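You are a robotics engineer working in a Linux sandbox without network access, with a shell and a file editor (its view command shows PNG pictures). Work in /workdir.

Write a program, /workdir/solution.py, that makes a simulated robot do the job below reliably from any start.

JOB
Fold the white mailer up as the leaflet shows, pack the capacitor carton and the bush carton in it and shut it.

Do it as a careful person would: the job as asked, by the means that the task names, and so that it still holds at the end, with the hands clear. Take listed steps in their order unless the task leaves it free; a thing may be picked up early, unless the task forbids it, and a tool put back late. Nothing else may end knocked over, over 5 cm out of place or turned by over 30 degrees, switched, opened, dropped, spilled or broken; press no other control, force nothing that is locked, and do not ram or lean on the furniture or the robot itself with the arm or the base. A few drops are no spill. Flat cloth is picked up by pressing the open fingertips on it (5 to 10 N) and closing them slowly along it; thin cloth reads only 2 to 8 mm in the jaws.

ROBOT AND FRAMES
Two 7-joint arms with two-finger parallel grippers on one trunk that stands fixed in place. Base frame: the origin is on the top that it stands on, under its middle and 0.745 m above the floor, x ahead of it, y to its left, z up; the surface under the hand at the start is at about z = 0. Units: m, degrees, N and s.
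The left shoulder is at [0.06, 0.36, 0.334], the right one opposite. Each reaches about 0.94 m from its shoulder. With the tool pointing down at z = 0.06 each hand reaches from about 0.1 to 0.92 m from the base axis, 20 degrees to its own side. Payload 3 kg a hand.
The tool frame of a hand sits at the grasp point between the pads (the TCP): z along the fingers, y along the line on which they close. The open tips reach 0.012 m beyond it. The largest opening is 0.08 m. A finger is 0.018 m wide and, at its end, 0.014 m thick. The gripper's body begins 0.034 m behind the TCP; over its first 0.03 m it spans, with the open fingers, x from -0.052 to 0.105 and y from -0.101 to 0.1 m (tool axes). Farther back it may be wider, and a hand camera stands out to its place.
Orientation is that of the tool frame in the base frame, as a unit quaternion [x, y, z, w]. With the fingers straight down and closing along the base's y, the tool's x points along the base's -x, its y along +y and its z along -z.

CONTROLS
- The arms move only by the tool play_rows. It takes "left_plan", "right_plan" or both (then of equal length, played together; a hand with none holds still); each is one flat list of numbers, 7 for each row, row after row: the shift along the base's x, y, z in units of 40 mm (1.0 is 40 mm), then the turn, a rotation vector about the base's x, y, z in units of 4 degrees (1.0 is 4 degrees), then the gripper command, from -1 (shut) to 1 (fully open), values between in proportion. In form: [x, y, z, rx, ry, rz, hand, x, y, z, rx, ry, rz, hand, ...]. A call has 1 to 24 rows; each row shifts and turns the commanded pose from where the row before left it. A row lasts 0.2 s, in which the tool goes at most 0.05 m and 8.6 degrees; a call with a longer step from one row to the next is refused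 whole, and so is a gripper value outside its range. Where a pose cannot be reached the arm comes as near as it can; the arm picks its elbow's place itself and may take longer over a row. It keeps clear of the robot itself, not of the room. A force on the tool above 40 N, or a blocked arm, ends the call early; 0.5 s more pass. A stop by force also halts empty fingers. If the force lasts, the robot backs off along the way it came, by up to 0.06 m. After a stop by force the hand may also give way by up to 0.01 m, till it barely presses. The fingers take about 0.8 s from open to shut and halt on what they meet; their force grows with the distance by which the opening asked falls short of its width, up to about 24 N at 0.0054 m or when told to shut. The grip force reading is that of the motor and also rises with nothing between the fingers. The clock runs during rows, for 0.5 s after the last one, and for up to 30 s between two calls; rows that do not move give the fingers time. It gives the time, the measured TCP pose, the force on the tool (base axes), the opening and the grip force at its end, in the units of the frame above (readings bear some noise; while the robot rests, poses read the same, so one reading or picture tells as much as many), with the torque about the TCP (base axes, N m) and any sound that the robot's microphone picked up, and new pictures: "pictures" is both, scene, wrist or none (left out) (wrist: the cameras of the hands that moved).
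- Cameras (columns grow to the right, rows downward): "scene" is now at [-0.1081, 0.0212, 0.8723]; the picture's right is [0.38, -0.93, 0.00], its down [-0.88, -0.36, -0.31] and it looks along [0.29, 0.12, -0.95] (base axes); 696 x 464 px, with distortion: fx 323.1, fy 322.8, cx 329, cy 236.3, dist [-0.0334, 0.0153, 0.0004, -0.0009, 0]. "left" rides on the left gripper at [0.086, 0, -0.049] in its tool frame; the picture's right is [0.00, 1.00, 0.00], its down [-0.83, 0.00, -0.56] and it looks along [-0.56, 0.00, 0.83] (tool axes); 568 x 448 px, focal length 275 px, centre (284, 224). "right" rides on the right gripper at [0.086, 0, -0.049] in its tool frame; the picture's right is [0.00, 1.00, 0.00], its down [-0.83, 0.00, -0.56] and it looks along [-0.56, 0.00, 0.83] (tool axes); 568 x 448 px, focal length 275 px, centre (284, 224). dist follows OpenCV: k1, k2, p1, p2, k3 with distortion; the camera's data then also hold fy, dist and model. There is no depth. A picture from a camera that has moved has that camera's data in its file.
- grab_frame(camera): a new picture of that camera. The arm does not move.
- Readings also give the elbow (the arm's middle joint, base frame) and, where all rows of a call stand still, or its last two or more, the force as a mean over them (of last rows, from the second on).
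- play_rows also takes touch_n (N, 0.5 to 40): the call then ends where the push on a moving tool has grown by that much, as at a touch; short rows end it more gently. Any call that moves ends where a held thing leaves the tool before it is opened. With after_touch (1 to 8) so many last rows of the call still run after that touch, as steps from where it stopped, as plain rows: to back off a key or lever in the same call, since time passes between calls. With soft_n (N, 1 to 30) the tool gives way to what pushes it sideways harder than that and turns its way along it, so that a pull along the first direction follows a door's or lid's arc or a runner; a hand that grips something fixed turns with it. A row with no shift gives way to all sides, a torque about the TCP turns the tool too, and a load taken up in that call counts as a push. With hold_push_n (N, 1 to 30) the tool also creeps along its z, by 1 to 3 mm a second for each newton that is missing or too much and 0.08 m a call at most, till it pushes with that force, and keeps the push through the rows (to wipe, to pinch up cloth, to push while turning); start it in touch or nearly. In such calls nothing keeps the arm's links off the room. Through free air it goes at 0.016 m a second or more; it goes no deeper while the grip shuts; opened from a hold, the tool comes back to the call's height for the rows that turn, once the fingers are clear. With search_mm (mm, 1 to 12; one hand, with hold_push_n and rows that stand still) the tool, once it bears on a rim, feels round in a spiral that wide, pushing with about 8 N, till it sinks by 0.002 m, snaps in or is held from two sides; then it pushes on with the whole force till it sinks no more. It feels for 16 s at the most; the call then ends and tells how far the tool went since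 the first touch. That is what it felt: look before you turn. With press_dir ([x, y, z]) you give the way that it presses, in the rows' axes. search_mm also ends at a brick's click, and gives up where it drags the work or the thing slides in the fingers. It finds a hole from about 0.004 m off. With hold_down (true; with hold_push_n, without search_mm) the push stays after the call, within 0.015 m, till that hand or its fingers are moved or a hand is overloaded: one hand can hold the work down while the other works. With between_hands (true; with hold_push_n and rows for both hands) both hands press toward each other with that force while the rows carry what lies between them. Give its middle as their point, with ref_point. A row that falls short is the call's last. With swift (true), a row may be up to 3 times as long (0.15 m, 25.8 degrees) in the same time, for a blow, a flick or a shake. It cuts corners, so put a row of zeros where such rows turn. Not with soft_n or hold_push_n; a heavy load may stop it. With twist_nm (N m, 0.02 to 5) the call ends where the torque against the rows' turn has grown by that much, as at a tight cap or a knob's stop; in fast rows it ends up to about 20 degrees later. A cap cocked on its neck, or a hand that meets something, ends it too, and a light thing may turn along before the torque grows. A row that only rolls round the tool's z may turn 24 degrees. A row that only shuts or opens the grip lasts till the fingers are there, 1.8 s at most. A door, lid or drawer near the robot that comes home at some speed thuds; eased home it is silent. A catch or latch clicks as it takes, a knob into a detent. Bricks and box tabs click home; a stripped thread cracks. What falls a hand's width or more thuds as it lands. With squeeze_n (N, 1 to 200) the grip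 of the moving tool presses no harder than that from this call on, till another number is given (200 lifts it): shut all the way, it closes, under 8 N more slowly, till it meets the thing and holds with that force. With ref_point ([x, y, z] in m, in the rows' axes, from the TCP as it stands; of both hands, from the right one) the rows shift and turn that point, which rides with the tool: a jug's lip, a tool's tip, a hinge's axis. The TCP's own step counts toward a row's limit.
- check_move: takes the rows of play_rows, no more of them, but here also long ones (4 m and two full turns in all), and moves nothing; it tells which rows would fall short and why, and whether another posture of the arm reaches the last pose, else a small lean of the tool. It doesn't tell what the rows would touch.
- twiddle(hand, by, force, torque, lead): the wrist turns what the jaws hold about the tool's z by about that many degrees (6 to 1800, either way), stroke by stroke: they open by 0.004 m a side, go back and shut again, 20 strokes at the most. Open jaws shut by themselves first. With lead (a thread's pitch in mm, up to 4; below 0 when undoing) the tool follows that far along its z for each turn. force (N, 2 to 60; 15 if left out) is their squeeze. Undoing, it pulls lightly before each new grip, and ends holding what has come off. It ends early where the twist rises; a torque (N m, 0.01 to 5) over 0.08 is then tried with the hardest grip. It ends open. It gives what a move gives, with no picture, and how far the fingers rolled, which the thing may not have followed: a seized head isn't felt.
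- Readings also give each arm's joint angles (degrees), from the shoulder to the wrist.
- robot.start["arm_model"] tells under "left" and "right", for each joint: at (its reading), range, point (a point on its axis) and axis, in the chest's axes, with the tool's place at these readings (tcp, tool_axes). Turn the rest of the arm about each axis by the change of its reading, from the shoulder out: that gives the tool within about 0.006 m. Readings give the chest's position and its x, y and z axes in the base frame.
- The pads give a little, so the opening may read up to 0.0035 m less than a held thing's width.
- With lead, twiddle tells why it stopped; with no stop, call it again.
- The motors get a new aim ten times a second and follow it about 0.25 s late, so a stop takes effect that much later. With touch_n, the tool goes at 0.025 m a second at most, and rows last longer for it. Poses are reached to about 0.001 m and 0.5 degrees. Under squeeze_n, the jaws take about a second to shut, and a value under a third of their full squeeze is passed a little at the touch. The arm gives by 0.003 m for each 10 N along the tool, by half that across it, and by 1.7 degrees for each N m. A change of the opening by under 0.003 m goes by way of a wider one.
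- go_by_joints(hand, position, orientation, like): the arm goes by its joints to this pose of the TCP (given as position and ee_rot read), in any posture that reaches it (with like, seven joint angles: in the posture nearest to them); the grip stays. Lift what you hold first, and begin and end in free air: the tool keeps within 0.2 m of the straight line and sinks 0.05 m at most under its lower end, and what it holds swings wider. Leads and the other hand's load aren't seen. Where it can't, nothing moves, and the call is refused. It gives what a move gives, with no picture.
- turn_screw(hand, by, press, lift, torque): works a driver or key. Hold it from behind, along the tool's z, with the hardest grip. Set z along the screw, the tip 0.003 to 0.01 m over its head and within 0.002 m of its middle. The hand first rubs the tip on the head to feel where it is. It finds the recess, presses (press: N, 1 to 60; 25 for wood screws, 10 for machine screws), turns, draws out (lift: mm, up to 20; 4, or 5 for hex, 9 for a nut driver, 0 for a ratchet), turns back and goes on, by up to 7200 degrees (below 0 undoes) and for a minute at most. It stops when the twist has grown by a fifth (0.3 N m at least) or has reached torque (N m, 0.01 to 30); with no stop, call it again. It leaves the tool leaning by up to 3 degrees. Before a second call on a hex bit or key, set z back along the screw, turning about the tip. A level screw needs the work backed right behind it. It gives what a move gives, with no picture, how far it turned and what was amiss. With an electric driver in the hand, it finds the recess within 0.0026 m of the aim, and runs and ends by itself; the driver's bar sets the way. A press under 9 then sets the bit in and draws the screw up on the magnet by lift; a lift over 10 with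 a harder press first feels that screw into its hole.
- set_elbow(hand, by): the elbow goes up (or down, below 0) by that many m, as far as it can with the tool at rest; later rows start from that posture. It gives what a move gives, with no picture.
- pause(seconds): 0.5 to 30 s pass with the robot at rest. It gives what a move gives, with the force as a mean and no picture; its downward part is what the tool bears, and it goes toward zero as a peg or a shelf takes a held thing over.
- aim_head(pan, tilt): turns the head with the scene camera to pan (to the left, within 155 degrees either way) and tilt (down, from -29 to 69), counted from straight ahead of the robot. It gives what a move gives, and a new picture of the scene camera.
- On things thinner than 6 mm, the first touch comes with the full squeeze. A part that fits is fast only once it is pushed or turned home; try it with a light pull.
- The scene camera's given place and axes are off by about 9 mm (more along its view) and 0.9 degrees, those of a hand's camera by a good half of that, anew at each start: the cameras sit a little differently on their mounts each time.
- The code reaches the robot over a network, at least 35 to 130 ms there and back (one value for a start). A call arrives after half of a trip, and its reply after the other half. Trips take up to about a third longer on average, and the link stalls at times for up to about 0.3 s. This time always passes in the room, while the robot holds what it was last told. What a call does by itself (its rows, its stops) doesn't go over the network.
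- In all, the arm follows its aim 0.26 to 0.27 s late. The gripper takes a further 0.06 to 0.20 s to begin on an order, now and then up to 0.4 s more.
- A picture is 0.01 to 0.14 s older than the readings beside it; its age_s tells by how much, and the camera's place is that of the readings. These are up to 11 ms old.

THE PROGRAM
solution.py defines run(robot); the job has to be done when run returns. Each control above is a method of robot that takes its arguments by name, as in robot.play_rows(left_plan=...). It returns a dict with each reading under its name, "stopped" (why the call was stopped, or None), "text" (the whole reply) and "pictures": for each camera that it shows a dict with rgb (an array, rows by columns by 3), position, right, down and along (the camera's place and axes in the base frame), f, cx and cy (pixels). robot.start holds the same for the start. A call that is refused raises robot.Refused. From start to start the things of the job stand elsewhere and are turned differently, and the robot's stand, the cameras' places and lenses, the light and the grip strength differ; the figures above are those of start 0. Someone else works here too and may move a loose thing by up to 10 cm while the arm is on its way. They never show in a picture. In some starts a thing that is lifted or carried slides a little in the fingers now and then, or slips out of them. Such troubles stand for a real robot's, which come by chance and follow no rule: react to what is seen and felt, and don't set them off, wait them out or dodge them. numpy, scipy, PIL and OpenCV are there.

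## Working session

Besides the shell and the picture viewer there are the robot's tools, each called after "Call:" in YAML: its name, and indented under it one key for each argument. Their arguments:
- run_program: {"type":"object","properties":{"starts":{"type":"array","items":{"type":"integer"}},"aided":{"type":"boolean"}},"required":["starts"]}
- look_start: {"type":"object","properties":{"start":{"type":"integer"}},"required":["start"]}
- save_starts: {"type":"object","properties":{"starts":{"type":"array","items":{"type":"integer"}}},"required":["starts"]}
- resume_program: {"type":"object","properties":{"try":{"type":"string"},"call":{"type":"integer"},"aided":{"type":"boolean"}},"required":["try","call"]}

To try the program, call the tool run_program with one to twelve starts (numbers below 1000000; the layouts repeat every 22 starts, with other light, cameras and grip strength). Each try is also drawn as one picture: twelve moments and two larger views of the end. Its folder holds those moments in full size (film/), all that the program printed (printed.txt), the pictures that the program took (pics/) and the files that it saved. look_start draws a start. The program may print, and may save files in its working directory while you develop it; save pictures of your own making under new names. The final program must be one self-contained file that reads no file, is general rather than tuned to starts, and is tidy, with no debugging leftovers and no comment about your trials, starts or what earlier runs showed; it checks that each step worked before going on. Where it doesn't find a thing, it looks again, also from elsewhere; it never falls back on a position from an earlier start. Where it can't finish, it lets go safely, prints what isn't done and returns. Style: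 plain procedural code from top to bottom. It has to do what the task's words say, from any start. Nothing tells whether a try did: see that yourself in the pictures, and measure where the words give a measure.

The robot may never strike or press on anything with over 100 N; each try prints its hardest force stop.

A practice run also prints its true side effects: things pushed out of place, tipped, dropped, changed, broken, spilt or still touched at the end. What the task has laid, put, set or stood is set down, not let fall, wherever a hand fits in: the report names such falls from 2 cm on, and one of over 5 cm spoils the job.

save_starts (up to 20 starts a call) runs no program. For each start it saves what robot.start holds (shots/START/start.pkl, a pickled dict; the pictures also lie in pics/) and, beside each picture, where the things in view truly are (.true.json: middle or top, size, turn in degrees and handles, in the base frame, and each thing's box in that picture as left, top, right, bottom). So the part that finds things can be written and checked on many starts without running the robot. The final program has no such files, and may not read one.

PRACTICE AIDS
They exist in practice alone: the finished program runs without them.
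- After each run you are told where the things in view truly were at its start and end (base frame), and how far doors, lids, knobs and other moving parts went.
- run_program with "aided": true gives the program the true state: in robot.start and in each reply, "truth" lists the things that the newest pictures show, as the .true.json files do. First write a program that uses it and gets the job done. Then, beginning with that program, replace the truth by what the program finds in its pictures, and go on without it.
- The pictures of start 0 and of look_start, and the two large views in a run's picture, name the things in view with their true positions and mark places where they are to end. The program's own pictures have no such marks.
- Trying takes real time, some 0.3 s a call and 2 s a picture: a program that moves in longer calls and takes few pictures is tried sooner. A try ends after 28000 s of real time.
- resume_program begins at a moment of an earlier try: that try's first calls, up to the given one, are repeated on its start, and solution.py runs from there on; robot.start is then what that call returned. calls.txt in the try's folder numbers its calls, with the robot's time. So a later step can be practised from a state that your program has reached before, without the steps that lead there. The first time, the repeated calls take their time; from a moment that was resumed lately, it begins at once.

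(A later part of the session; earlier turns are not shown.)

```bash
cd /workdir && head -c 29000 src/c_steps.py
```

```text
# ---------------------------------------------------------------- holding and letting go

def check(condition, complaint):
    if not condition:
        raise Trouble(complaint)


def clamp(hand):
    """Shut the jaws and make sure that they hold one layer of card."""
    set_gap(hand, 0, squeeze_n=200)
    check(1.2 < opening(hand) < 5.5, f'the {hand} hand did not get hold of the card')


def rise(hand):
    """Lift a hand clear of the mailer and take it to where it watches from."""
    pose = now.aim[hand]
    outward = spin(bearing(pose[:2] - SHOULDER[hand]))[:2, 0]
    lean = pose[4:6] + outward * max(0, 330 - (pose[:2] + 4 * pose[4:6] - SHOULDER[hand]) @ outward) / 4
    go(hand, np.r_[pose[:2], max(pose[2], 75), pose[3], lean, pose[6]], step=15)
    glide(hand, changed((2 * now.aim[hand] + WATCH[hand]) / 3, z=210), WATCH[hand])


def front_grip(side, high, gap=0, above=0):
    """The pose in which the other hand holds the front wall while this side is worked on."""
    angle, y, height, lean = (84, -42, 45, 0) if high else (86, -66, 24, -5)
    height = above or height
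    return at(52.5 + height * cosd(angle), y, 1.5 + height * sind(angle), -90, 90 - angle, lean,
              gap, side)


def hold(side, station, high=False):
    """Have the front wall in the hand opposite this side, and the mailer at the station."""
    hand, grip = HAND[-side], partial(front_grip, side, high)
    if now.holder != (side, high):
        let_go()
        look(hand)
        if np.linalg.norm(grip()[:2] - SHOULDER[hand]) < 298:
            glide(hand, AWAY[hand])     # too near this arm: the other one fetches it
            hold(-side, [232, -40, 0], high=True)
            let_go()
            look(hand)
        glide(hand, grip(50, 130) + np.r_[spin(now.box[2]) @ [25, 0, 0], 0, 0, 0, 0],
              grip(50, 68), swing=-10 if high else -30)
        go(hand, grip(36 if high else 48), step=5, touch_n=12)
        clamp(hand)
        now.holder = side, high
    carry(station, hand)
    show(hand, 'held')  #D


def let_go():
    if now.holder:
        side, high = now.holder
        now.holder = None
        set_gap(HAND[-side], 36)
        go(HAND[-side], front_grip(side, high, 36, 72))
        glide(HAND[-side], at(70, -45, 150, -80, gap=36, side=side), WATCH[HAND[-side]])


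def retreat():
    """Let go of everything and lift both hands clear, the working hand first."""
    hands = sorted(SIDE, key=lambda hand: -now.aim[hand][2])
    now.holder = None
    for hand in hands * 2:
        try:
            if hand == 'right' and now.carrying:
                now.carrying = False
                wait(1)
                if opening(hand) > 10:
                    go(hand, changed(now.aim[hand], z=9), step=5, touch_n=4)
            if now.aim[hand][2] < 215:
                set_gap(hand, min(80, opening(hand) + 20))
                rise(hand)
        except Trouble as trouble:
            print(f'While drawing back the {hand} hand: {trouble}')


# ---------------------------------------------------------------- getting ready

def park():
    """Take both hands to where they hide nothing and look down on the table beside the robot."""
    glide('right', changed(now.aim['right'], z=330), PARK['right'])
    if now.aim['left'][1] < 50:
        glide('left', [370, -60, 300, 80, 0, 0, 80])
    glide('left', PARK['left'])


def slot_grip(side, facing, z, gap):
    """The pose with the edges of both fingertips in the two slots of one side."""
    pose = at(0, 81 * side - 1.5 * facing, z, 90 * facing, 0, -35 * facing, gap, by=(-9, 0, 0))
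    return changed(pose, heading=wrap(pose[3] - 80) + 80)


def way_to_work_place():
    """Places that take the flat blank to where it is folded, without sweeping farther ahead."""
    x, y, turn = now.box
    corners = np.vstack([panel.corners for panel in PANELS.values()])
    ahead = lambda angle: (corners @ spin(angle)[0, :2]).max()
    limit = max(385, x + ahead(turn))
    way = [np.array([min(np.clip(x, 192, 215), limit - ahead(angle)), -112, angle])
           for angle in np.linspace(turn, 0, int(abs(turn) / 15) + 2)]
    return list(np.linspace(now.box, way[0], int(abs(y + 112) / 50) + 2)[1:-1]) + way


def best_slot_grip(way):
    """The grip that takes the blank the farthest along its way, and how many places that is."""
    start, best = now.box, (0, None)
    for side, facing in ((1, 1), (-1, 1), (1, -1), (-1, -1)):
        poses = [slot_grip(side, facing, 90, 41), slot_grip(side, facing, 0, 41)]
        held = in_box(poses[-1])
        for now.box in way:
            poses.append(at(*held))
        now.box = start
        for count in range(len(way), best[0], -1):
            part = poses[:count + 2]
            wrists = [pose[0] - 220 * tool_axes(pose)[0, 2] for pose in part]
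            if max(wrists) < 425 and reachable('left', *part):
                best = count, (side, facing)
                break
    return best


def nudge_blank():
    """Turn the blank by pushing at the edge of its tuck flap, to bring its slots within reach."""
    way = np.sign(now.box[2])
    edge = partial(at, -228, -94 * way, lean_x=4)
    heading = wrap(now.box[2] - 130, 180) + 130
    glide('left', changed(edge(60), heading=heading))
    go('left', changed(edge(7), heading=heading))
    go('left', changed(edge(.8), heading=heading), step=1.5)
    carry(now.box - [0, 0, 40 * way], 'left', holding=False)


def slide_blank(grip, way):
    """Slide the flat blank along, held by the web between two slots, as far as the arm gets."""
    try:
        go('left', slot_grip(*grip, 90, 41))
        look('left', now.aim['left'], still=True)
        go('left', slot_grip(*grip, 7, 41), step=20)
        go('left', slot_grip(*grip, -.5, 41), step=1.5, rest=1)
        set_gap('left', 0, squeeze_n=200)
        show('left', 'slot')  #D
        check(27 < opening('left') < 36, 'the fingertips missed the slots')
        go('left', raised(now.aim['left'], .8))
        for place in way:
            carry(place, 'left')
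    except Trouble as trouble:
        check('out of reach' in str(trouble), trouble)
    set_gap('left', 41)


def place_blank():
    """Bring the flat blank to where it is folded."""
    before = np.zeros(3)
    for _ in range(6):
        look('left', np.r_[now.box[:2] + [80, 30], 130, 45, 0, 0, 80])
        now.box[2] = wrap(now.box[2] - 70) + 70
        way = way_to_work_place()
        if np.all(np.abs(way[-1] - now.box) < [6, 8, 3]):
            return
        stuck, before = np.abs(now.box - before).max() < 3, now.box.copy()
        count, grip = (0, None) if stuck else best_slot_grip(way)
        print('   slot', grip, count, len(way), now.box)  #D
        if grip:
            slide_blank(grip, way[:count])
        else:
            nudge_blank()
        go('left', raised(now.aim['left'], 8), step=3)
        go('left', changed(now.aim['left'], z=80))
    raise Trouble('the blank does not come to its place')


# ---------------------------------------------------------------- front and back wall

CORNER = (-9, -FINGER, 0)   # the rear outer corner of the shut fingertips


def press_down(pose):
    """Pin the blank to the table with the right hand's fingertips."""
    go('right', changed(pose, z=9))
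    go('right', changed(pose, z=-5.5), step=1.2, rest=2)
    show('right', 'press')  #D
    check(force('right')[2] > 8, 'the right hand does not bear on the blank')


def pin_floor():
    """Bring the right hand down on the back of the floor."""
    look('left')
    glide('left', PARK['left'])
    glide('right', [330, -90, 170, -180, 0, 0, 80])
    go('right', [250, -100, 100, -180, 0, 0, 80], at(-38, 22, 50, -180, 4, gap=80))
    press_down(at(-38, 22, 0, -180, 4, gap=80))
    glide('left', WATCH['left'], [310, -10, 190, 70, 0, 0, 80])
    look_from_front(still=True)


def look_from_front(expected=None, still=False):
    """Look with the left hand, its wrist turned away from the right one."""
    glide('left', at(135, 50, 110, 0, 0, 8, 80), swing=-24)
    look('left', now.aim['left'], expected, still)


def lift_by_edge(hand, on_edge):
    """Press a fingertip against the cut edge of a flat panel and swing it up by friction."""
    go(hand, raised(on_edge(0, 4), 70), raised(on_edge(0, 4), 6))
    go(hand, raised(on_edge(0, 4), .2), step=1.2, rest=1)
    go(hand, raised(on_edge(0, -6), .2), step=1.2, rest=1)
    show(hand, 'push')  #D
    go(hand, *[raised(on_edge(angle, -6), -.3) for angle in range(5, 71, 5)])
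    show(hand, 'lifted')  #D
    go(hand, on_edge(70, 15), step=5)


def raise_front():
    """Lift the front wall by its edge, then bend it far over so that it stays up."""
    def on_edge(angle, off):
        radius = 58.5 + off
        return at(52.5 + radius * cosd(angle), 50, radius * sind(angle), 0, angle / 9, 13, by=CORNER)

    def on_face(angle, off):
        return at(52.5 + 48 * cosd(angle) + off * sind(angle), 80,
                  1.5 + 48 * sind(angle) - off * cosd(angle),
                  np.interp(angle, [45, 130], [55, 20]),
                  np.interp(angle, [45, 75, 130], [22, 32, 41]), 6, by=CORNER)

    if now.fold['front'] < 15:
        place_blank()
    pin_floor()
    if now.fold['front'] < 25:
        lift_by_edge('left', on_edge)
    outside = partial(at, 111, 80, heading=55, lean_x=17, lean_y=6, by=CORNER)
    glide('left', outside(60), swing=25)
    go('left', outside(24))
    go('left', on_face(45, 9.5), on_face(60, 7.5), on_face(75, 6.5), on_face(90, 5.5), step=7)
    go('left', on_face(105, 2.5), on_face(120, 2.5), on_face(130, 2.5), step=7)
    show('left', 'over')  #D
    wait(25)
    go('left', on_face(105, 2.5), on_face(80, 6.5), outside(70), step=10)
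    look_from_front({'front': 73})
    check(now.fold['front'] > 60, 'the front wall does not stay up')


def crease_back():
    """Pin the back wall and tip the floor up, so that the lid then stands off the table."""
    def on_wall(angle, radius, above=0):
        return at(-52.5 + radius * cosd(angle), 60, .7 + radius * sind(angle) + above, 0,
                  np.interp(angle, [10, 47], [0, 24]), 7, by=CORNER)

    if now.aim['right'][2] > 0:
        pin_floor()
    go('right', raised(now.aim['right'], 14), step=4)
    press_down(at(-66, 20, 0, -180, 4, gap=80))
    look_from_front(still=True)
    go('left', on_wall(0, 138, 30), on_wall(0, 138, 4))
    go('left', on_wall(0, 110), step=4)
    go('left', on_wall(0, 102), step=1.2, rest=1)
    show('left', 'push')  #D
    go('left', *[on_wall(angle, np.interp(angle, [20, 47], [102, 105]))
                 for angle in np.linspace(2.5, 47, 19)], rest=1)
    show('left', 'tipped')  #D
    go('left', on_wall(35, 106), on_wall(22, 106), on_wall(18, 116), step=10)
    go('left', changed(now.aim['left'], z=80), at(95, 110, 130, 35))
    glide('left', WATCH['left'])
    # The right hand slides forward over the floor, which lays it flat, and pushes the mailer on.
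    go('right', changed(now.aim['right'], z=5.5), step=3)
    go('right', at(30, 0, 5.5, -180, gap=80), step=10)
    go('right', at(42.5, 0, 5.5, -180, gap=80), step=3)
    carry([294, -106, 0], 'right', holding=False)
    go('right', at(20, 0, 5.5, -180, gap=80), at(10, -126, 14, -160, gap=80))
    settle('right', -60)
    look('left', expected={'back': 7})
    check(now.fold['back'] > 3, 'the lid still lies flat')


def wing_grip(angle, gap=0):
    """The pose that holds the lid by its left wing, with the back wall at this angle."""
    pose = at(-52.5, 114, 138.5, 90, 0, 20, gap, finger=-1, by=(0, 0, -22))
    hinge, turn = at(-52.5, 0, 1.5)[:3], rotation(spin(now.box[2]) @ [0, angle - 90, 0])
    return pose_of(hinge + turn @ (pose[:3] - hinge), turn @ tool_axes(pose), pose[3], gap)


def raise_back():
    """Swing the lid up by its wing, grip it, and bend the back wall far over with it."""
    def on_wing(angle, heading, lean_x, lean_y, y=125.5, depth=14, off=0):
        radius = 133 + (125.5 - y) * .35
        return at(-52.5 - radius * cosd(angle), y, 1.5 + radius * sind(angle), heading, lean_x,
                  lean_y, 80, finger=-1, by=(0, off, -depth))

    if now.aim['right'][2] > 20:
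        look('left')
        if now.fold['back'] > 60:
            return
        glide('right', at(28, -124, 90, -160, gap=80), at(10, -126, 14, -160, gap=80), swing=-60)
    press_down(at(28, -124, 0, -160, -3.8, -1.4, 80))
    look('left', expected={'back': 13}, still=True)
    glide('left', at(-104, 106, 150, 15, gap=80))
    go('left', on_wing(14, 12, -4, 18.5, depth=-30, off=15),
       on_wing(14, 12, -4, 18.5, depth=18, off=10))
    go('left', on_wing(14, 16, -4, 18.5, depth=18, off=1), on_wing(23, 20, -4, 19, depth=15),
       on_wing(32, 25, -4.5, 19, depth=12), on_wing(34, 45, -5, 19), on_wing(36, 68, -5, 19),
       on_wing(40, 68, -6, 19, 105), step=10)
    go('left', *[on_wing(*row) for row in np.vstack([
        np.linspace([40, 68, -6, 20, 105, 14], [75, 85, -6, 20, 108, 18], 8),
        np.linspace([79, 86, -4, 20, 109, 19], [92, 90, 2, 20, 114, 22], 4)])], step=14, rest=1)
    go('left', *[wing_grip(92, gap) for gap in range(70, -1, -10)])
    show('left', 'wing')  #D
    clamp('left')

    go('right', changed(now.aim['right'], z=12), step=5)
    go('right', at(26, -126, 28, -160, 5, 0, 80), at(24, -135, 70, -160, 16, 0, 80),
       at(70, -165, 100, -150, 16, 0, 80))
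    glide('right', ASIDE)

    # Lifted, the floor hangs from the back wall; set down on its front edge, it folds the crease.
    carry([228, -200, -9], 'left', lift=4)
    for angle, lift in ((94, 4), (94, 70), (105, 55), (115, 35), (125, 15)):
        glide('left', raised(wing_grip(angle), lift), swing=angle - 70)
    go('left', wing_grip(135), step=12, holding=True)
    show('left', 'over')  #D
    wait(25)
    go('left', wing_grip(120), wing_grip(105), raised(wing_grip(96), 4), step=15, holding=True)
    for now.box in np.linspace(now.box, SIDE_STATION[1], 4)[1:]:
        glide('left', raised(wing_grip(96), 4), swing=25)
    go('left', wing_grip(94), step=3, holding=True)
    set_gap('left', 80)
    go('left', at(-45, 142, 120, 90, gap=80), at(10, 135, 150, 75, gap=80))
    look('left', expected={'back': 75})
    check(now.fold['back'] > 60, 'the back wall does not stay up')


# ---------------------------------------------------------------- ears and side walls

SIDE_STATION = {1: [236, -96, 12], -1: [198, 32, 16]}


def fold_ears(side):
    """Bend both ears of a side far in, so that they stay nearly square."""
    hand = HAND[side]
    pad = partial(at, side=side, finger=-1)
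    back = partial(at, side=side, finger=1, by=(0, FINGER, 0))
    hold(side, SIDE_STATION[side])
    go(HAND[-side], changed(now.aim[HAND[-side]], z=front_grip(side, False)[2] - 1.5))
    look(hand)

    glide(hand, back(74, 117, 80, -7, -4, 0, 16), back(74, 117, 30, -7, -4, 0, 16))
    go(hand, back(51, 119, 27, -5, -2, 0, 40),
       *[back(x, y, 27, lean_y=(105 - y) / 10, gap=80)
         for x, y in ((28, 105), (18, 81), (22, 61), (33, 56))],
       step=8, rest=1)
    show(hand, 'front ear')  #D
    go(hand, *[back(18, y, z, gap=80) for y, z in ((65, 27), (93, 27), (118, 50), (123, 80))])

    # The outer finger reaches under the wing and fetches the back ear forward ...
    glide(hand, pad(-50, 150, 75, 60, 10, 10, 80), pad(-82, 146, 27, 60, 12, 20, 80),
          pad(-82, 120, 27, 60, 12, 20, 80), swing=28)
    go(hand, pad(-66, 121, 27, 60, 12, 20, 80), pad(-45, 121, 27, 45, 14, 14, 80),
       pad(-27, 108, 27, 25, 14, 12, 60), pad(-21, 88, 27, 5, 12, 12, 36), step=10, rest=1)
    show(hand, 'back ear 1')  #D
    go(hand, pad(-17, 100, 27, 5, 12, 10, 36), pad(-14, 116, 32, 5, 12, 8, 36),
       pad(-14, 125, 64, 5, 12, 4, 36), pad(-22, 152, 64, 8, 16, 0, 6), step=15)
    # ... and the back of the inner finger pushes it on toward the back wall.
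    glide(hand, back(-26, 134, 28, 8, 16, 0, 6), swing=10)
    go(hand, back(-24, 116, 28, 8, 16, 0, 12), back(-14, 100, 28, 8, 16, 0, 40),
       back(-12, 84, 28, 8, 16, 0, 70), back(-14, 66, 28, 8, 20, 0, 80),
       back(-22, 55, 28, 8, 20, 0, 80), back(-32, 49, 28, 8, 22, 0, 80), step=8, rest=1)
    show(hand, 'back ear 2')  #D
    go(hand, back(-22, 60, 28, 8, 20, 0, 80), back(-16, 76, 28, 8, 16, 0, 70),
       back(-14, 100, 28, 8, 14, 0, 50), back(-5, 120, 70, 8, 8, 0, 30), step=15)
    glide(hand, at(15, 120, 150, 20, gap=30, side=side))
    ears = [('front ear', side), ('back ear', side)]
    look(hand, expected=dict.fromkeys(ears, 80))
    check(min(now.fold[ear] for ear in ears) > 65, 'an ear does not stay in')


def look_at_side(side, expected=None):
    look(HAND[side], at(15, 120, 150, 20, gap=80, side=side), expected)


def raise_side(side):
    """Curl the inner wall up by its edge, grip it, and pull the outer wall up with it."""
    def on_edge(angle, off):
        radius = 65.5 + off
        return at(27, 147.5 + radius * cosd(angle), radius * sind(angle), 90, 11, angle / 12,
                  side=side, by=(-9, FINGER, 0))

    def behind(y, z, gap=80):
        return at(27, y, z, 0, 1, 2, gap, side, finger=-1)

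    def gripped(angle, lean, gap=0):
        return at(27, 91 - angle / 30 + 59.5 * cosd(angle) + 48 * sind(lean),
                  1.5 + 59.5 * sind(angle) + 47 * cosd(lean), 0, 0, lean, gap, side)

    hand = HAND[side]
    hold(side, SIDE_STATION[side] + np.array([2, -16, -4]) * (side > 0))
    look_at_side(side)
    if now.fold['top', side] + now.fold['inner', side] < 22:
        glide(hand, on_edge(70, 60), raised(on_edge(0, 4), 70))
        lift_by_edge(hand, on_edge)
    glide(hand, behind(205, 85), behind(219, 55), swing=-30)
    go(hand, behind(219, 16), step=10)
    go(hand, behind(204, 20), behind(188, 30, 66), behind(172, 42, 50), behind(161, 50, 38),
       *[behind(155, 51, gap) for gap in (30, 20, 10, 0)], step=6)
    show(hand, 'curl')  #D
    clamp(hand)
    go(hand, *[gripped(angle, max(6 - .6 * angle, -14)) for angle in range(6, 61, 6)],
       gripped(70, -12), gripped(86, -8), rest=10, holding=True)
    show(hand, 'pulled')  #D
    go(hand, gripped(70, -6), gripped(60, 0), gripped(48, 4))
    set_gap(hand, 30)
    go(hand, changed(now.aim[hand], z=130))
    look_at_side(side, {('outer', side): 43, ('inner', side): 30})
    check(now.fold['outer', side] > 25, 'the side wall does not stay up')


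def astride(side, y, z, gap=36, x=-2, lean=0):
    """The pose with the back of the inner finger here and the other finger farther out."""
    return at(x, y, z, 3.5 * lean, 0, lean, gap, side, finger=1, by=(0, FINGER, 0))


def latch(side):
    """Fold the inner wall down over the ears and press it home till its tabs click."""
    hand, push = HAND[side], partial(astride, side)
    go(hand, push(50, 76, 44, lean=-1), push(45, 60, 54), push(44, 50, 54), step=5, touch_n=20)
    go(hand, push(42, 44, 38), push(41, 26), step=6, touch_n=20)
    show(hand, 'astride')  #D
    now.clicks = 0
    go(hand, *[push(77 - gap, 22, gap) for gap in (31, 26, 21, 16, 12, 8)], rest=3)
    # The palm flattens the wall's top while the tabs are still clear of the floor.
    go(hand, push(54, 22, 23), rest=2)
    go(hand, push(54, 10.5, 23), step=1.5, rest=15)
    show(hand, 'flattened')  #D
    # They meet the slots when the wall is pinched flat, but so lightly that it can still slide.
    for gap, y in ((9.5, 85.5), (10.5, 86.5), (9, 85), (10, 85.5), (11, 87), (8.5, 86), (10, 84)):
        go(hand, changed(now.aim[hand], z=22), push(59, 22, 18), rest=2)
        home = push(y - gap / 2 - FINGER, 11, gap)
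        go(hand, raised(home, 11), rest=3)
        show(hand, f'gap {gap} {opening(hand):.1f}')  #D
        go(hand, home, step=1.5, rest=4)
        show(hand, f'pressed {opening(hand):.1f}')  #D
        for squeeze in (4, 10):
            if not now.clicks:
                set_gap(hand, squeeze)
                show(hand, f'squeezed {opening(hand):.1f}')  #D
        if now.clicks:
            break
    go(hand, changed(now.aim[hand], z=20), push(53, 20), rest=3)
    check(now.clicks, 'the tabs did not click')


def roll_side(side):
    """Push the outer wall upright and roll the inner wall in."""
    hand, holder, push = HAND[side], HAND[-side], partial(astride, side)
    hold(side, SIDE_STATION[side])
    look_at_side(side)
    glide(hand, push(175, 130, 4, 30, -6), push(175, 78, 4, 30, -6))
    go(hand, push(150, 80, 8, 23, -5), push(120, 92, 20, 12, -3), push(95, 100, 20, 3, -2),
       push(75, 100, 20, lean=-2), push(62, 94, 20, lean=-2), step=10)
    show(hand, 'rolled')  #D
    propped = now.fold['back'] < 80 and ('inner', -side) not in now.latched
    if propped:     # the foot of the robot's post stands the back wall upright, ear and all
        go(holder, changed(now.aim[holder], lean_y=0))
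        carry([175, -25, 0], holder, hand)
        settle(hand)
        carry([108, -18, 0], holder, hand)
        show(hand, 'propped')  #D
    try:
        latch(side)
    finally:
        go(hand, changed(now.aim[hand], z=60), push(53, 80, lean=-2), roughly=True)
        if propped:
            carry([175, -25, 0], holder, hand)
            carry([230, -45, 0], holder, hand)
    glide(hand, at(15, 105, 150, 20, gap=36, side=side))
    wall = {('outer', side): 90, ('top', side): 82, ('inner', side): 98,
            ('front ear', side): 89, ('back ear', side): 89}
    now.fold.update(wall)
    look(hand, expected={('outer', side): 90, 'back': 83})
    check(now.fold['outer', side] > 75, 'the tabs did not catch')
    now.fold.update(wall)
    now.latched.update(wall)


# ---------------------------------------------------------------- cartons

PACK_STATION = [240, -55, -50]
SPOTS = {1: [(187, 187), (112, 195), (170, 250), (235, 175)],
         -1: [(290, -610), (220, -670), (345, -555)]}


def carton_grip(place, heading, lean, gap, above=0):
    """The pose that holds a carton lying at this place, or stands back from it by so much."""
    way = np.array([cosd(heading), sind(heading)])
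    return np.r_[place[:2] + above * sind(lean) * way, 8 + above, heading, lean * way, gap]


def approach(place, gap=80):
    """Take the right hand to where it looks at this place and can work its way down from."""
    if place[1] > 0:
        if now.aim['left'][0] < 400:
            glide('left', [430, 260, 330, 90, 0, 0, 80])
        if now.aim['right'][1] < 100:
            glide('right', [350, 110, 230, -50, 0, 0, gap])
        glide('right', [max(place[0] + 25, 200), place[1] - 35, 150, -50, 0, 0, gap])
    else:
        way = place[:2] - SHOULDER['right']
        spot = SHOULDER['right'] + way * max(1, 325 / np.linalg.norm(way))
        if now.aim['right'][1] > 100:
            glide('right', [350, 110, 230, -50, 0, 0, gap])
        if now.aim['right'][1] > -330 > spot[1]:
            glide('right', ASIDE)
        glide('right', [*spot, 150, bearing(way) - 90, 0, 0, gap])


def carton_grips(name):
    """Ways to take a carton, as (heading, lean, width), with the plainest first."""
    carton, grips = now.cartons[name], []
    others = [other for key, other in now.cartons.items() if key != name]
    for quarter in range(4):
        heading = now.aim['right'][3] + wrap(carton.place[2] + 90 * quarter - now.aim['right'][3])
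        width = carton.size[1 - quarter % 2]
        fingers = [carton.place[:2] + way * (width / 2 + 18) * spin(heading)[:2, 1]
                   for way in (1, -1)]
        blocked = any(np.all(np.abs((finger - other.place[:2]) @ spin(other.place[2])[:2, :2])
                             < np.array(other.size[:2]) / 2 + 12)
                      for finger in fingers for other in others)
        cost = 100 * blocked + 8 * (quarter % 2) + abs(heading - now.aim['right'][3]) / 30
        grips += [(cost + abs(lean) + 3 * abs(skew), heading + skew, lean, width)
                  for lean in (0, 12, -15, 22, 30, -30) for skew in (0, -9, 9)]
    return [grip[1:] for grip in sorted(grips)]


def choose_grip(name):
    """Look at a carton from close by and find a grip on it that the right arm can reach."""
    find_carton(name)
    for heading, lean, width in carton_grips(name):
        grip = partial(carton_grip, now.cartons[name].place, heading, lean, min(80, width + 24))
        if reachable('right', grip(60), grip(0)):
            return heading, lean, width
    raise Trouble(f'the {name} is out of reach')


def pick_up(name, heading, lean, width):
    gap = min(80, width + 24)
    before = now.cartons[name].place
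    go('right', carton_grip(before, heading, lean, gap, 60))
    check(spot_carton(name, 'right'), f'the {name} is no longer there')
    place = now.cartons[name].place
    check(np.linalg.norm((place - before)[:2]) < 20, f'the {name} has been moved')
    heading += wrap(place[2] - before[2], 90)
    go('right', carton_grip(place, heading, lean, gap, now.cartons[name].size[2] + 2))
    go('right', carton_grip(place, heading, lean, gap), step=5, touch_n=8)
    set_gap('right', 0, squeeze_n=14)
    show('right', f'gripped {heading:.0f} {lean}')  #D
    check(abs(opening('right') - width) < 5, f'the {name} is not in the jaws')
    now.carrying = True
    go('right', carton_grip(place, heading, lean, 0, 24), holding=True, roughly=True)


def set_aside(name, width):
    """Set the held carton down on a free spot where it is out of the way and easy to take."""
    pose = now.aim['right']
    others = [other.place[:2] for key, other in now.cartons.items() if key != name]
    room = lambda spot: min([72] + [np.linalg.norm(other - spot) for other in others])
    spot = np.array(max(SPOTS[1 if pose[1] > 0 else -1], key=room))
    lean = pose[4] * cosd(pose[3]) + pose[5] * sind(pose[3])
    easy = bearing(spot - SHOULDER['right']) - 120 + 90 * (width > now.cartons[name].size[1])
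    heading = pose[3] + np.clip(wrap(easy - pose[3], 180), -45, 45)
    grip = partial(carton_grip, spot, heading, lean)
    away = np.r_[pose[:2] + 2 * pose[4:6], pose[2:]]
    go('right', away, raised(grip(0), 24), step=15, holding=True, roughly=True)
    go('right', raised(grip(0), 24), raised(grip(0), 6), step=15, holding=True)
    go('right', raised(grip(0), 1), step=2)
    now.carrying = False
    set_gap('right', min(80, width + 16))
    go('right', grip(min(80, width + 16), 70), roughly=True)
    now.cartons[name].place[:2] = spot


def ready_carton(name):
    """Have a carton lie clear of the mailer where an upright hand can take it by its width."""
    for _ in range(4):
        heading, lean, width = choose_grip(name)
        carton = now.cartons[name]
        in_the_way = not now.latched and -420 < carton.place[1] < 172
        if lean == 0 and width == carton.size[1] and not in_the_way:
            return heading, lean, width
        pick_up(name, heading, lean, width)
        set_aside(name, width)
    raise Trouble(f'the {name} cannot be laid ready')


def clear_table():
    """Move the cartons that lie in the way, or that the standing lid would put out of reach."""
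    names = [name for name in CARTONS if now.cartons[name].place[1] > -420]
    for name in sorted(names, key=lambda name: -now.cartons[name].place[0]):
        ready_carton(name)
    if names:
        glide('right', [330, 60, 230, -50, 0, 0, 80], raised(WATCH['right'], 80))
    glide('right', ALOFT)
    glide('left', PARK['left'])


def packed(name):
    """Whether a carton was last seen lying inside the mailer."""
    carton = now.cartons[name]
    x, y = spin(-now.box[2])[:2, :2] @ (carton.place[:2] - now.box[:2])
    return abs(x) < 40 and abs(y) < 66 and carton.size[2] < 50


def pack(name):
    """Set a carton down on the mailer's floor, beside the other one."""
    def lower(x, y, z, gap=0):
        pose = at(x, y, z, gap=gap)
        hop('right', pose, posture_with_roll('right', pose, -55))
        check(gap or opening('right') > 10, f'the {name} has slipped out of the fingers')

    if now.holder or np.any(np.abs(now.box - PACK_STATION) > [20, 20, 12]):
        glide('right', ASIDE)
        if now.holder:
            carry([215, -45, 5], 'left')
        hold(-1, PACK_STATION, high=True)
        let_go()
    if now.aim['left'][2] < 300:
        glide('left', PARK['left'])
    look('right')
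    if spot_carton(name, 'right') and packed(name):
        return
    pick_up(name, *ready_carton(name))
    if now.aim['right'][1] > 0:
        go('right', changed(now.aim['right'], z=90), holding=True)
        glide('right', at(-120, 195, 120), at(-10, 190, 120), at(25, 110, 115))
    else:
        go('right', changed(now.aim['right'], z=70), holding=True)
        glide('right', [375, -450, 90, -110, 0, 0, 0], [350, -220, 100, -60, 0, 0, 0])
    beside = [in_box(np.r_[now.cartons[other].place, 0, 0, 0, 0])[1]
              for other in CARTONS if other != name and packed(other)]
    y = -27 * np.sign(beside[0]) if beside else -27
    for x, z in ((20, 100), (6, 75), (6, 45), (6, 18)):
        lower(x, y, z)
    show('right', 'in')  #D
    gap, now.carrying = opening('right') + 10, False
    set_gap('right', gap, squeeze_n=200)
    for x, z in ((6, 45), (6, 75), (30, 110)):
        lo
```

```bash
cd /workdir && tail -c +29001 src/c_steps.py; cat src/e_debug.py
```

```text
wer(x, y, z, gap)
    now.cartons[name].place = np.r_[at(6, y, 0)[:2], now.box[2]]
    set_gap('right', 80)
    check(spot_carton(name, 'right') and packed(name), f'the {name} does not lie in the mailer')


# ---------------------------------------------------------------- the lid

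def fold_wing(side):
    """Bend a wing of the lid flat against the lid, so that it stays turned in."""
    hand = HAND[side]
    outer, inner = partial(at, side=side, finger=-1), partial(at, side=side, finger=1)
    if not now.holder:
        glide('right', ASIDE)
    hold(side, [225 - 3 * side, -32 - 50 * side, 0], high=True)
    look(hand)
    glide(hand, at(0, 150, 190, 70, 10, 0, 80, side), outer(-84, 118, 160, 85, 14, 0, 80),
          outer(-88, 118, 118, 85, 14, 0, 80))
    go(hand, outer(-52, 116, 118, 88, 16, 3, 80), outer(-36, 108, 118, 82, 20, 5, 80),
       outer(-26, 96, 118, 72, 22, 8, 60), outer(-22, 85, 118, 62, 22, 10, 50), step=10, rest=1)
    show(hand, 'wing 90')  #D
    go(hand, outer(-22, 108, 118, 55, 26, 8, 50), outer(0, 126, 130, 30, 28, 6, 50),
       outer(0, 138, 130, 5, 28, 1, 0), rest=3)
    go(hand, inner(-46, 140, 112, 0, 32, 2, 0))
    go(hand, inner(-44, 118, 112, 0, 33, 8, 0), inner(-30, 90, 112, -5, 33, 10, 30),
       inner(-32, 70, 112, -5, 33, 13, 60), inner(-42, 54, 112, -5, 33, 15, 80),
       inner(-52, 48, 112, -5, 33, 15, 80), step=8, rest=1)
    show(hand, 'wing 170')  #D
    wait(3)
    go(hand, inner(-38, 56, 112, -5, 33, 15, 80), inner(-24, 80, 112, -5, 30, 9, 80),
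       inner(-14, 100, 112, 0, 23, 4, 80), at(25, 122, 150, 10, 10, 0, 80, side), step=10)
    look(hand, expected={('wing', side): 99})
    carry([235, -30, 0], HAND[-side])
    check(now.fold['wing', side] > 85, 'the wing does not stay in')


def fold_tuck():
    """Grip the tuck flap and bend it forward, then push its edge down farther."""
    def gripped(angle, x, gap=0, length=18):
        return at(x + length * sind(angle), 40, 160.5 + length * cosd(angle), 90 + angle / 11,
                  angle, 10, gap)

    def on_edge(angle, ahead, above):
        lid = np.interp(angle, [22, 36, 100], [-6, 3, 7])     # leaning back, it would tip the mailer
        return at(-58.7 + 101 * sind(lid) + 50.5 * sind(lid + angle) + ahead, 40,
                  60.2 + 101 * cosd(lid) + 50.5 * cosd(lid + angle) + above, 90,
                  np.interp(angle, [65, 100], [0, 23]), 0, 80, by=(0, 42, -46))

    hold(1, [242, -38, -13], high=True)
    look('left')
    if now.fold['tuck'] < 15:
        glide('left', gripped(0, -68, 80, 70))
        go('left', gripped(0, -68, 80), step=12)
        go('left', gripped(-3, -64, 20), gripped(-3, -60))
        clamp('left')
        go('left', gripped(20, -62), gripped(45, -66), turn=4, rest=1)
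        show('left', 'bent')  #D
        go('left', gripped(18, -60))
        set_gap('left', 80)
        go('left', gripped(0, -55, 80, 70))
        now.fold['tuck'] = 20
        glide('left', WATCH['left'])
    let_go()
    look('left')
    glide('left', on_edge(22, 15, 70))
    go('left', on_edge(22, 3, 8), step=15)
    go('left', *[on_edge(angle, 1, 0) for angle in np.linspace(25, 100, 12)], step=6, rest=1)
    show('left', 'pushed')  #D
    go('left', on_edge(70, 20, 5), on_edge(45, 25, 85))
    look('left', expected={'tuck': 55})
    check(now.fold['tuck'] > 30, 'the tuck flap does not stay bent')


def shut():
    """Crease the lid, back the mailer against the post's foot and steer the tuck flap in."""
    def rear(x, z, lean_x=18, lean_y=0):
        return at(x, 0, z, -45, lean_x, lean_y, 80, finger=-1, by=(-9, 0, 0))

    def flat(x, z, lean_x=12, lean_y=-15):
        return at(x, -55, z, -45, lean_x, lean_y, 80, finger=1, by=(9, 0, 0))

    def on_lid(angle, radius, lean=20):
        return rear(-65 + radius * sind(angle), 64 + radius * cosd(angle), lean)

    def look_at_lid(expected=None):
        look('right', at(120, -70, 160, -35, gap=80), expected)

    glide('left', PARK['left'])
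    hold(1, [170, 0, 0], high=True)
    let_go()
    look_at_lid()
    glide('right', rear(60, 215, 15))
    go('right', rear(-68, 215, 15))
    go('right', rear(-64, 176, 15), on_lid(10, 104, 15), on_lid(30, 106), step=7, rest=1)
    show('right', 'lid 30')  #D
    go('right', on_lid(50, 109), on_lid(70, 112, 22), on_lid(86, 116, 25), step=7)
    show('right', 'creased')  #D
    wait(10)
    go('right', on_lid(65, 120), on_lid(45, 125), rear(42, 175), step=10)
    look_at_lid({'lid': 39})
    glide('right', rear(42, 175))
    go('right', rear(45, 125), rear(47, 106), step=5, rest=1)
    show('right', 'on')  #D
    carry([107, 0, 0], 'right', holding=False)
    show('right', 'foot')  #D
    go('right', rear(42, 92), rear(41, 80), rear(43, 70, 20, -4), step=4, rest=1)
    show('right', 'tucked')  #D
    go('right', flat(2, 72, 16, -12), flat(12, 68), flat(25, 61), step=3, turn=2)
    show('right', 'pressed')  #D
    wait(20)
    go('right', flat(25, 100), at(120, -40, 150, -45, 10, gap=80))
    now.fold.update(tuck=89, back=89)
    look_at_lid({'lid': 90})
    check(now.fold['lid'] + now.fold['back'] > 172, 'the lid does not stay shut')


# ---------------------------------------------------------------- the job

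def begin(robot):
    now.robot, now.arms = robot, robot.start['arm_model']
    now.reading = robot.pause(seconds=.5)
    now.aim = {}
    for hand, side in SIDE.items():
        joints = now.reading[hand + '_joint angles']
        now.aim[hand] = measured(hand, side * (180 - joints[0] - joints[2] + joints[4] + joints[6]))
    now.box = np.zeros(3)
    now.fold = dict.fromkeys(PANELS, 0.)
    now.mounts = {camera: np.zeros(6) for camera in ('scene', *SIDE)}
    now.cartons, now.latched, now.calibrated = {}, set(), set()
    now.holder, now.carrying, now.retrying, now.clicks = None, False, False, 0


def survey():
    park()
    find_mailer()
    for name in CARTONS:
        search_carton(name)


STEPS = [
    ('finding the things', survey),
    ('clearing the table', clear_table),
    ('measuring the left camera', calibrate, 'left'),
    ('placing the blank', place_blank),
    ('measuring the right camera', calibrate, 'right'),
    ('raising the front wall', raise_front),
    ('creasing the back wall', crease_back),
    ('raising the back wall', raise_back),
    ('folding the left ears', fold_ears, 1),
    ('raising the left wall', raise_side, 1),
    ('rolling the left wall in', roll_side, 1),
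    ('folding the right ears', fold_ears, -1),
    ('raising the right wall', raise_side, -1),
    ('rolling the right wall in', roll_side, -1),
    *[(f'packing the {name}', pack, name) for name in CARTONS],
    ('folding the right wing', fold_wing, -1),
    ('folding the left wing', fold_wing, 1),
    ('folding the tuck flap', fold_tuck),
    ('shutting the lid', shut),
]


def run(robot):
    begin(robot)
    for number, (title, step, *arguments) in enumerate(STEPS):
        for now.retrying in range(TRIES):
            try:
                debug_step(number, title)  #D
                step(*arguments)
                break
            except Trouble as trouble:
                print(f'While {title}: {trouble}')
                debug_trouble()  #D
                retreat()
        else:
            print('Not done: ' + ', '.join(step[0] for step in STEPS[number:]))
            return
    print('The mailer is folded, packed and shut.')


import pickle
np.set_printoptions(precision=1, suppress=True, linewidth=220)
D = SimpleNamespace(T={}, seen=set(), n=0, calls=0, log=[], step='', stop=99, troubles=0, limit=1, save=True)
class Halt(BaseException): pass
TN = {'front': 'front wall', 'back': 'back wall', 'lid': 'lid', 'tuck': 'tuck flap'}
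for _s, _n in ((1, 'right '), (-1, 'left ')):
    TN.update({(k, _s): _n + v for k, v in (('front ear', 'front ear'), ('back ear', 'back ear'), ('outer', 'outer wall'), ('top', 'wall top'), ('inner', 'inner wall'), ('wing', 'lid wing'))})
def short(k): return {'front': 'F', 'back': 'B'}.get(k, k) if isinstance(k, str) else ''.join(w[0] for w in k[0].split()) + '+-'[k[1] < 0]
_print = print
def print(*a):
    open('log.txt', 'a').write(' '.join(map(str, a)) + '\n')
    if str(a[0]).startswith(('While', 'Not done', 'The mailer')): _print(' '.join(map(str, a))[:160])
def take_truth(r):
    D.seen = set()
    for t in r.get('truth', []):
        n = t['name'].replace('white mailer ', ''); o = D.T.get(n, t); D.T[n] = t; D.seen.add(n)
        if 'now' not in t and 'centre' in t and n != 'white mailer' and 'carton' not in n and np.linalg.norm(np.subtract(o['centre'], t['centre'])) > .003: print('   MOVED', n, o['centre'], t['centre'])
def true_box():
    t = D.T['white mailer']; return np.array([t['centre'][0]*1000, t['centre'][1]*1000, wrap(t['yaw']-90)])
def true_folds(): return {k: D.T[n]['now'] for k, n in TN.items() if n in D.seen}
def save_view(r, camera, tag):
    D.n += 1
    if 'pictures' in r and D.save:
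        p = dict(r['pictures'][camera]); p['rgb'] = cv2.imencode('.png', p['rgb'])[1]
        pickle.dump(dict(pic=p, camera=camera, tag=tag, step=D.step, truth=dict(D.T), seen=D.seen, aim={h: measured(h) for h in SIDE}, box=now.box, fold=dict(now.fold), reading={k: v for k, v in now.reading.items() if k not in ('pictures', 'truth')}, mounts=now.mounts, cartons=now.cartons, holder=now.holder), open(f'v{D.n:03d}.pkl', 'wb'))
def debug_view(r, camera):
    take_truth(r); f = __import__('sys')._getframe(2); save_view(r, camera, f.f_locals.get('worked_on') or f.f_locals.get('name'))
def debug_fit(view, best, worked_on):
    if 'white mailer' not in D.T: return print(f'  v{D.n}{view.camera[0]} m{best.share:.2f}', best.state[:3], *[f'{short(k)}={a:.0f}' for k, a in zip(NAMES, best.state[3:]) if k in worked_on])
    e = best.state[:3] - true_box(); e[2] = wrap(e[2]); f = true_folds(); p = np.abs(wrap(now.box - true_box())).max()
    print(f'  v{D.n}{view.camera[0]} m{best.share:.2f} e{e} p{p:.0f}'.replace('  ', ' '), *[f'{short(k)}={a:.0f}/{f.get(k, -1):.0f}' for k, a in zip(NAMES, best.state[3:]) if k in worked_on or abs(a - f.get(k, a)) > 8], *[f"tilt{D.T['white mailer']['tilt']}"] * (D.T['white mailer']['tilt'] > 1))
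def debug_carton(name, view, size, score, place):
    t = D.T.get(name); e = None
    if t and place is not None: e = place - [t['centre'][0]*1000, t['centre'][1]*1000, t['yaw']]; e[2] = wrap(e[2], 180); e = np.round(e)
    print(f' v{D.n} {name[:4]} {score:.2f} h{size[2]}', None if place is None else np.round(place), 'e', e)
def debug_reply(r):
    take_truth(r); open('texts.txt', 'a').write(r['text'] + '\n====\n')
    odd = [l[:170] for l in r['text'].split('\n') if any(w in l for w in ('short', 'sound', 'leant', 'heard', 'stopped'))]
    if odd: print('   !!', odd)
def show(h, tag=''):
    m = measured(h); t = D.T.get('white mailer'); I = lambda v: ','.join(f'{x:.0f}' for x in v); f = true_folds()
    last = D.__dict__.setdefault('last', {}); ch = {k: v for k, v in f.items() if abs(v - last.get(k, 0)) > 1.5}; last.update(ch)
    print(' ', tag, h[0], I(in_box(m)[:3]), 'F', I(force(h)), f'w{m[6]:.0f}', ' '.join(f'{short(k)}={v:.0f}' for k, v in ch.items()), f"@{I(true_box())} t{t.get('tilt')}" if t else '', 'J', I(now.reading[h + '_joint angles']), now.robot.contacts() if hasattr(type(now.robot), 'contacts') else '')
def debug_step(n, title):
    if hasattr(type(now.robot), 'contacts'): print('   ', now.robot.contacts())
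    n += D.first; D.step = title; print(n, title, 't', now.reading.get('time_s'), 'box', now.box)
    pickle.dump(({k: v for k, v in now.__dict__.items() if k not in ('robot', 'reading')}, now.reading.get('time_s')), open(f's{n:02d}.pkl', 'wb'))
    if n >= D.stop: raise Halt
def debug_trouble():
    for h in SIDE: show(h, 'TROUBLE')
    D.troubles += 1
    if D.troubles >= D.limit: raise Halt
D.first = 0; D.state = None
_run, _begin = run, begin
def begin(robot):
    take_truth(robot.start)
    if not D.state: return _begin(robot)
    now.robot = robot; now.reading = robot.pause(seconds=.5); now.__dict__.update(pickle.loads(D.state)[0])
def run(robot):
    del STEPS[:D.first]
    try: _run(robot)
    except Halt: pass
```

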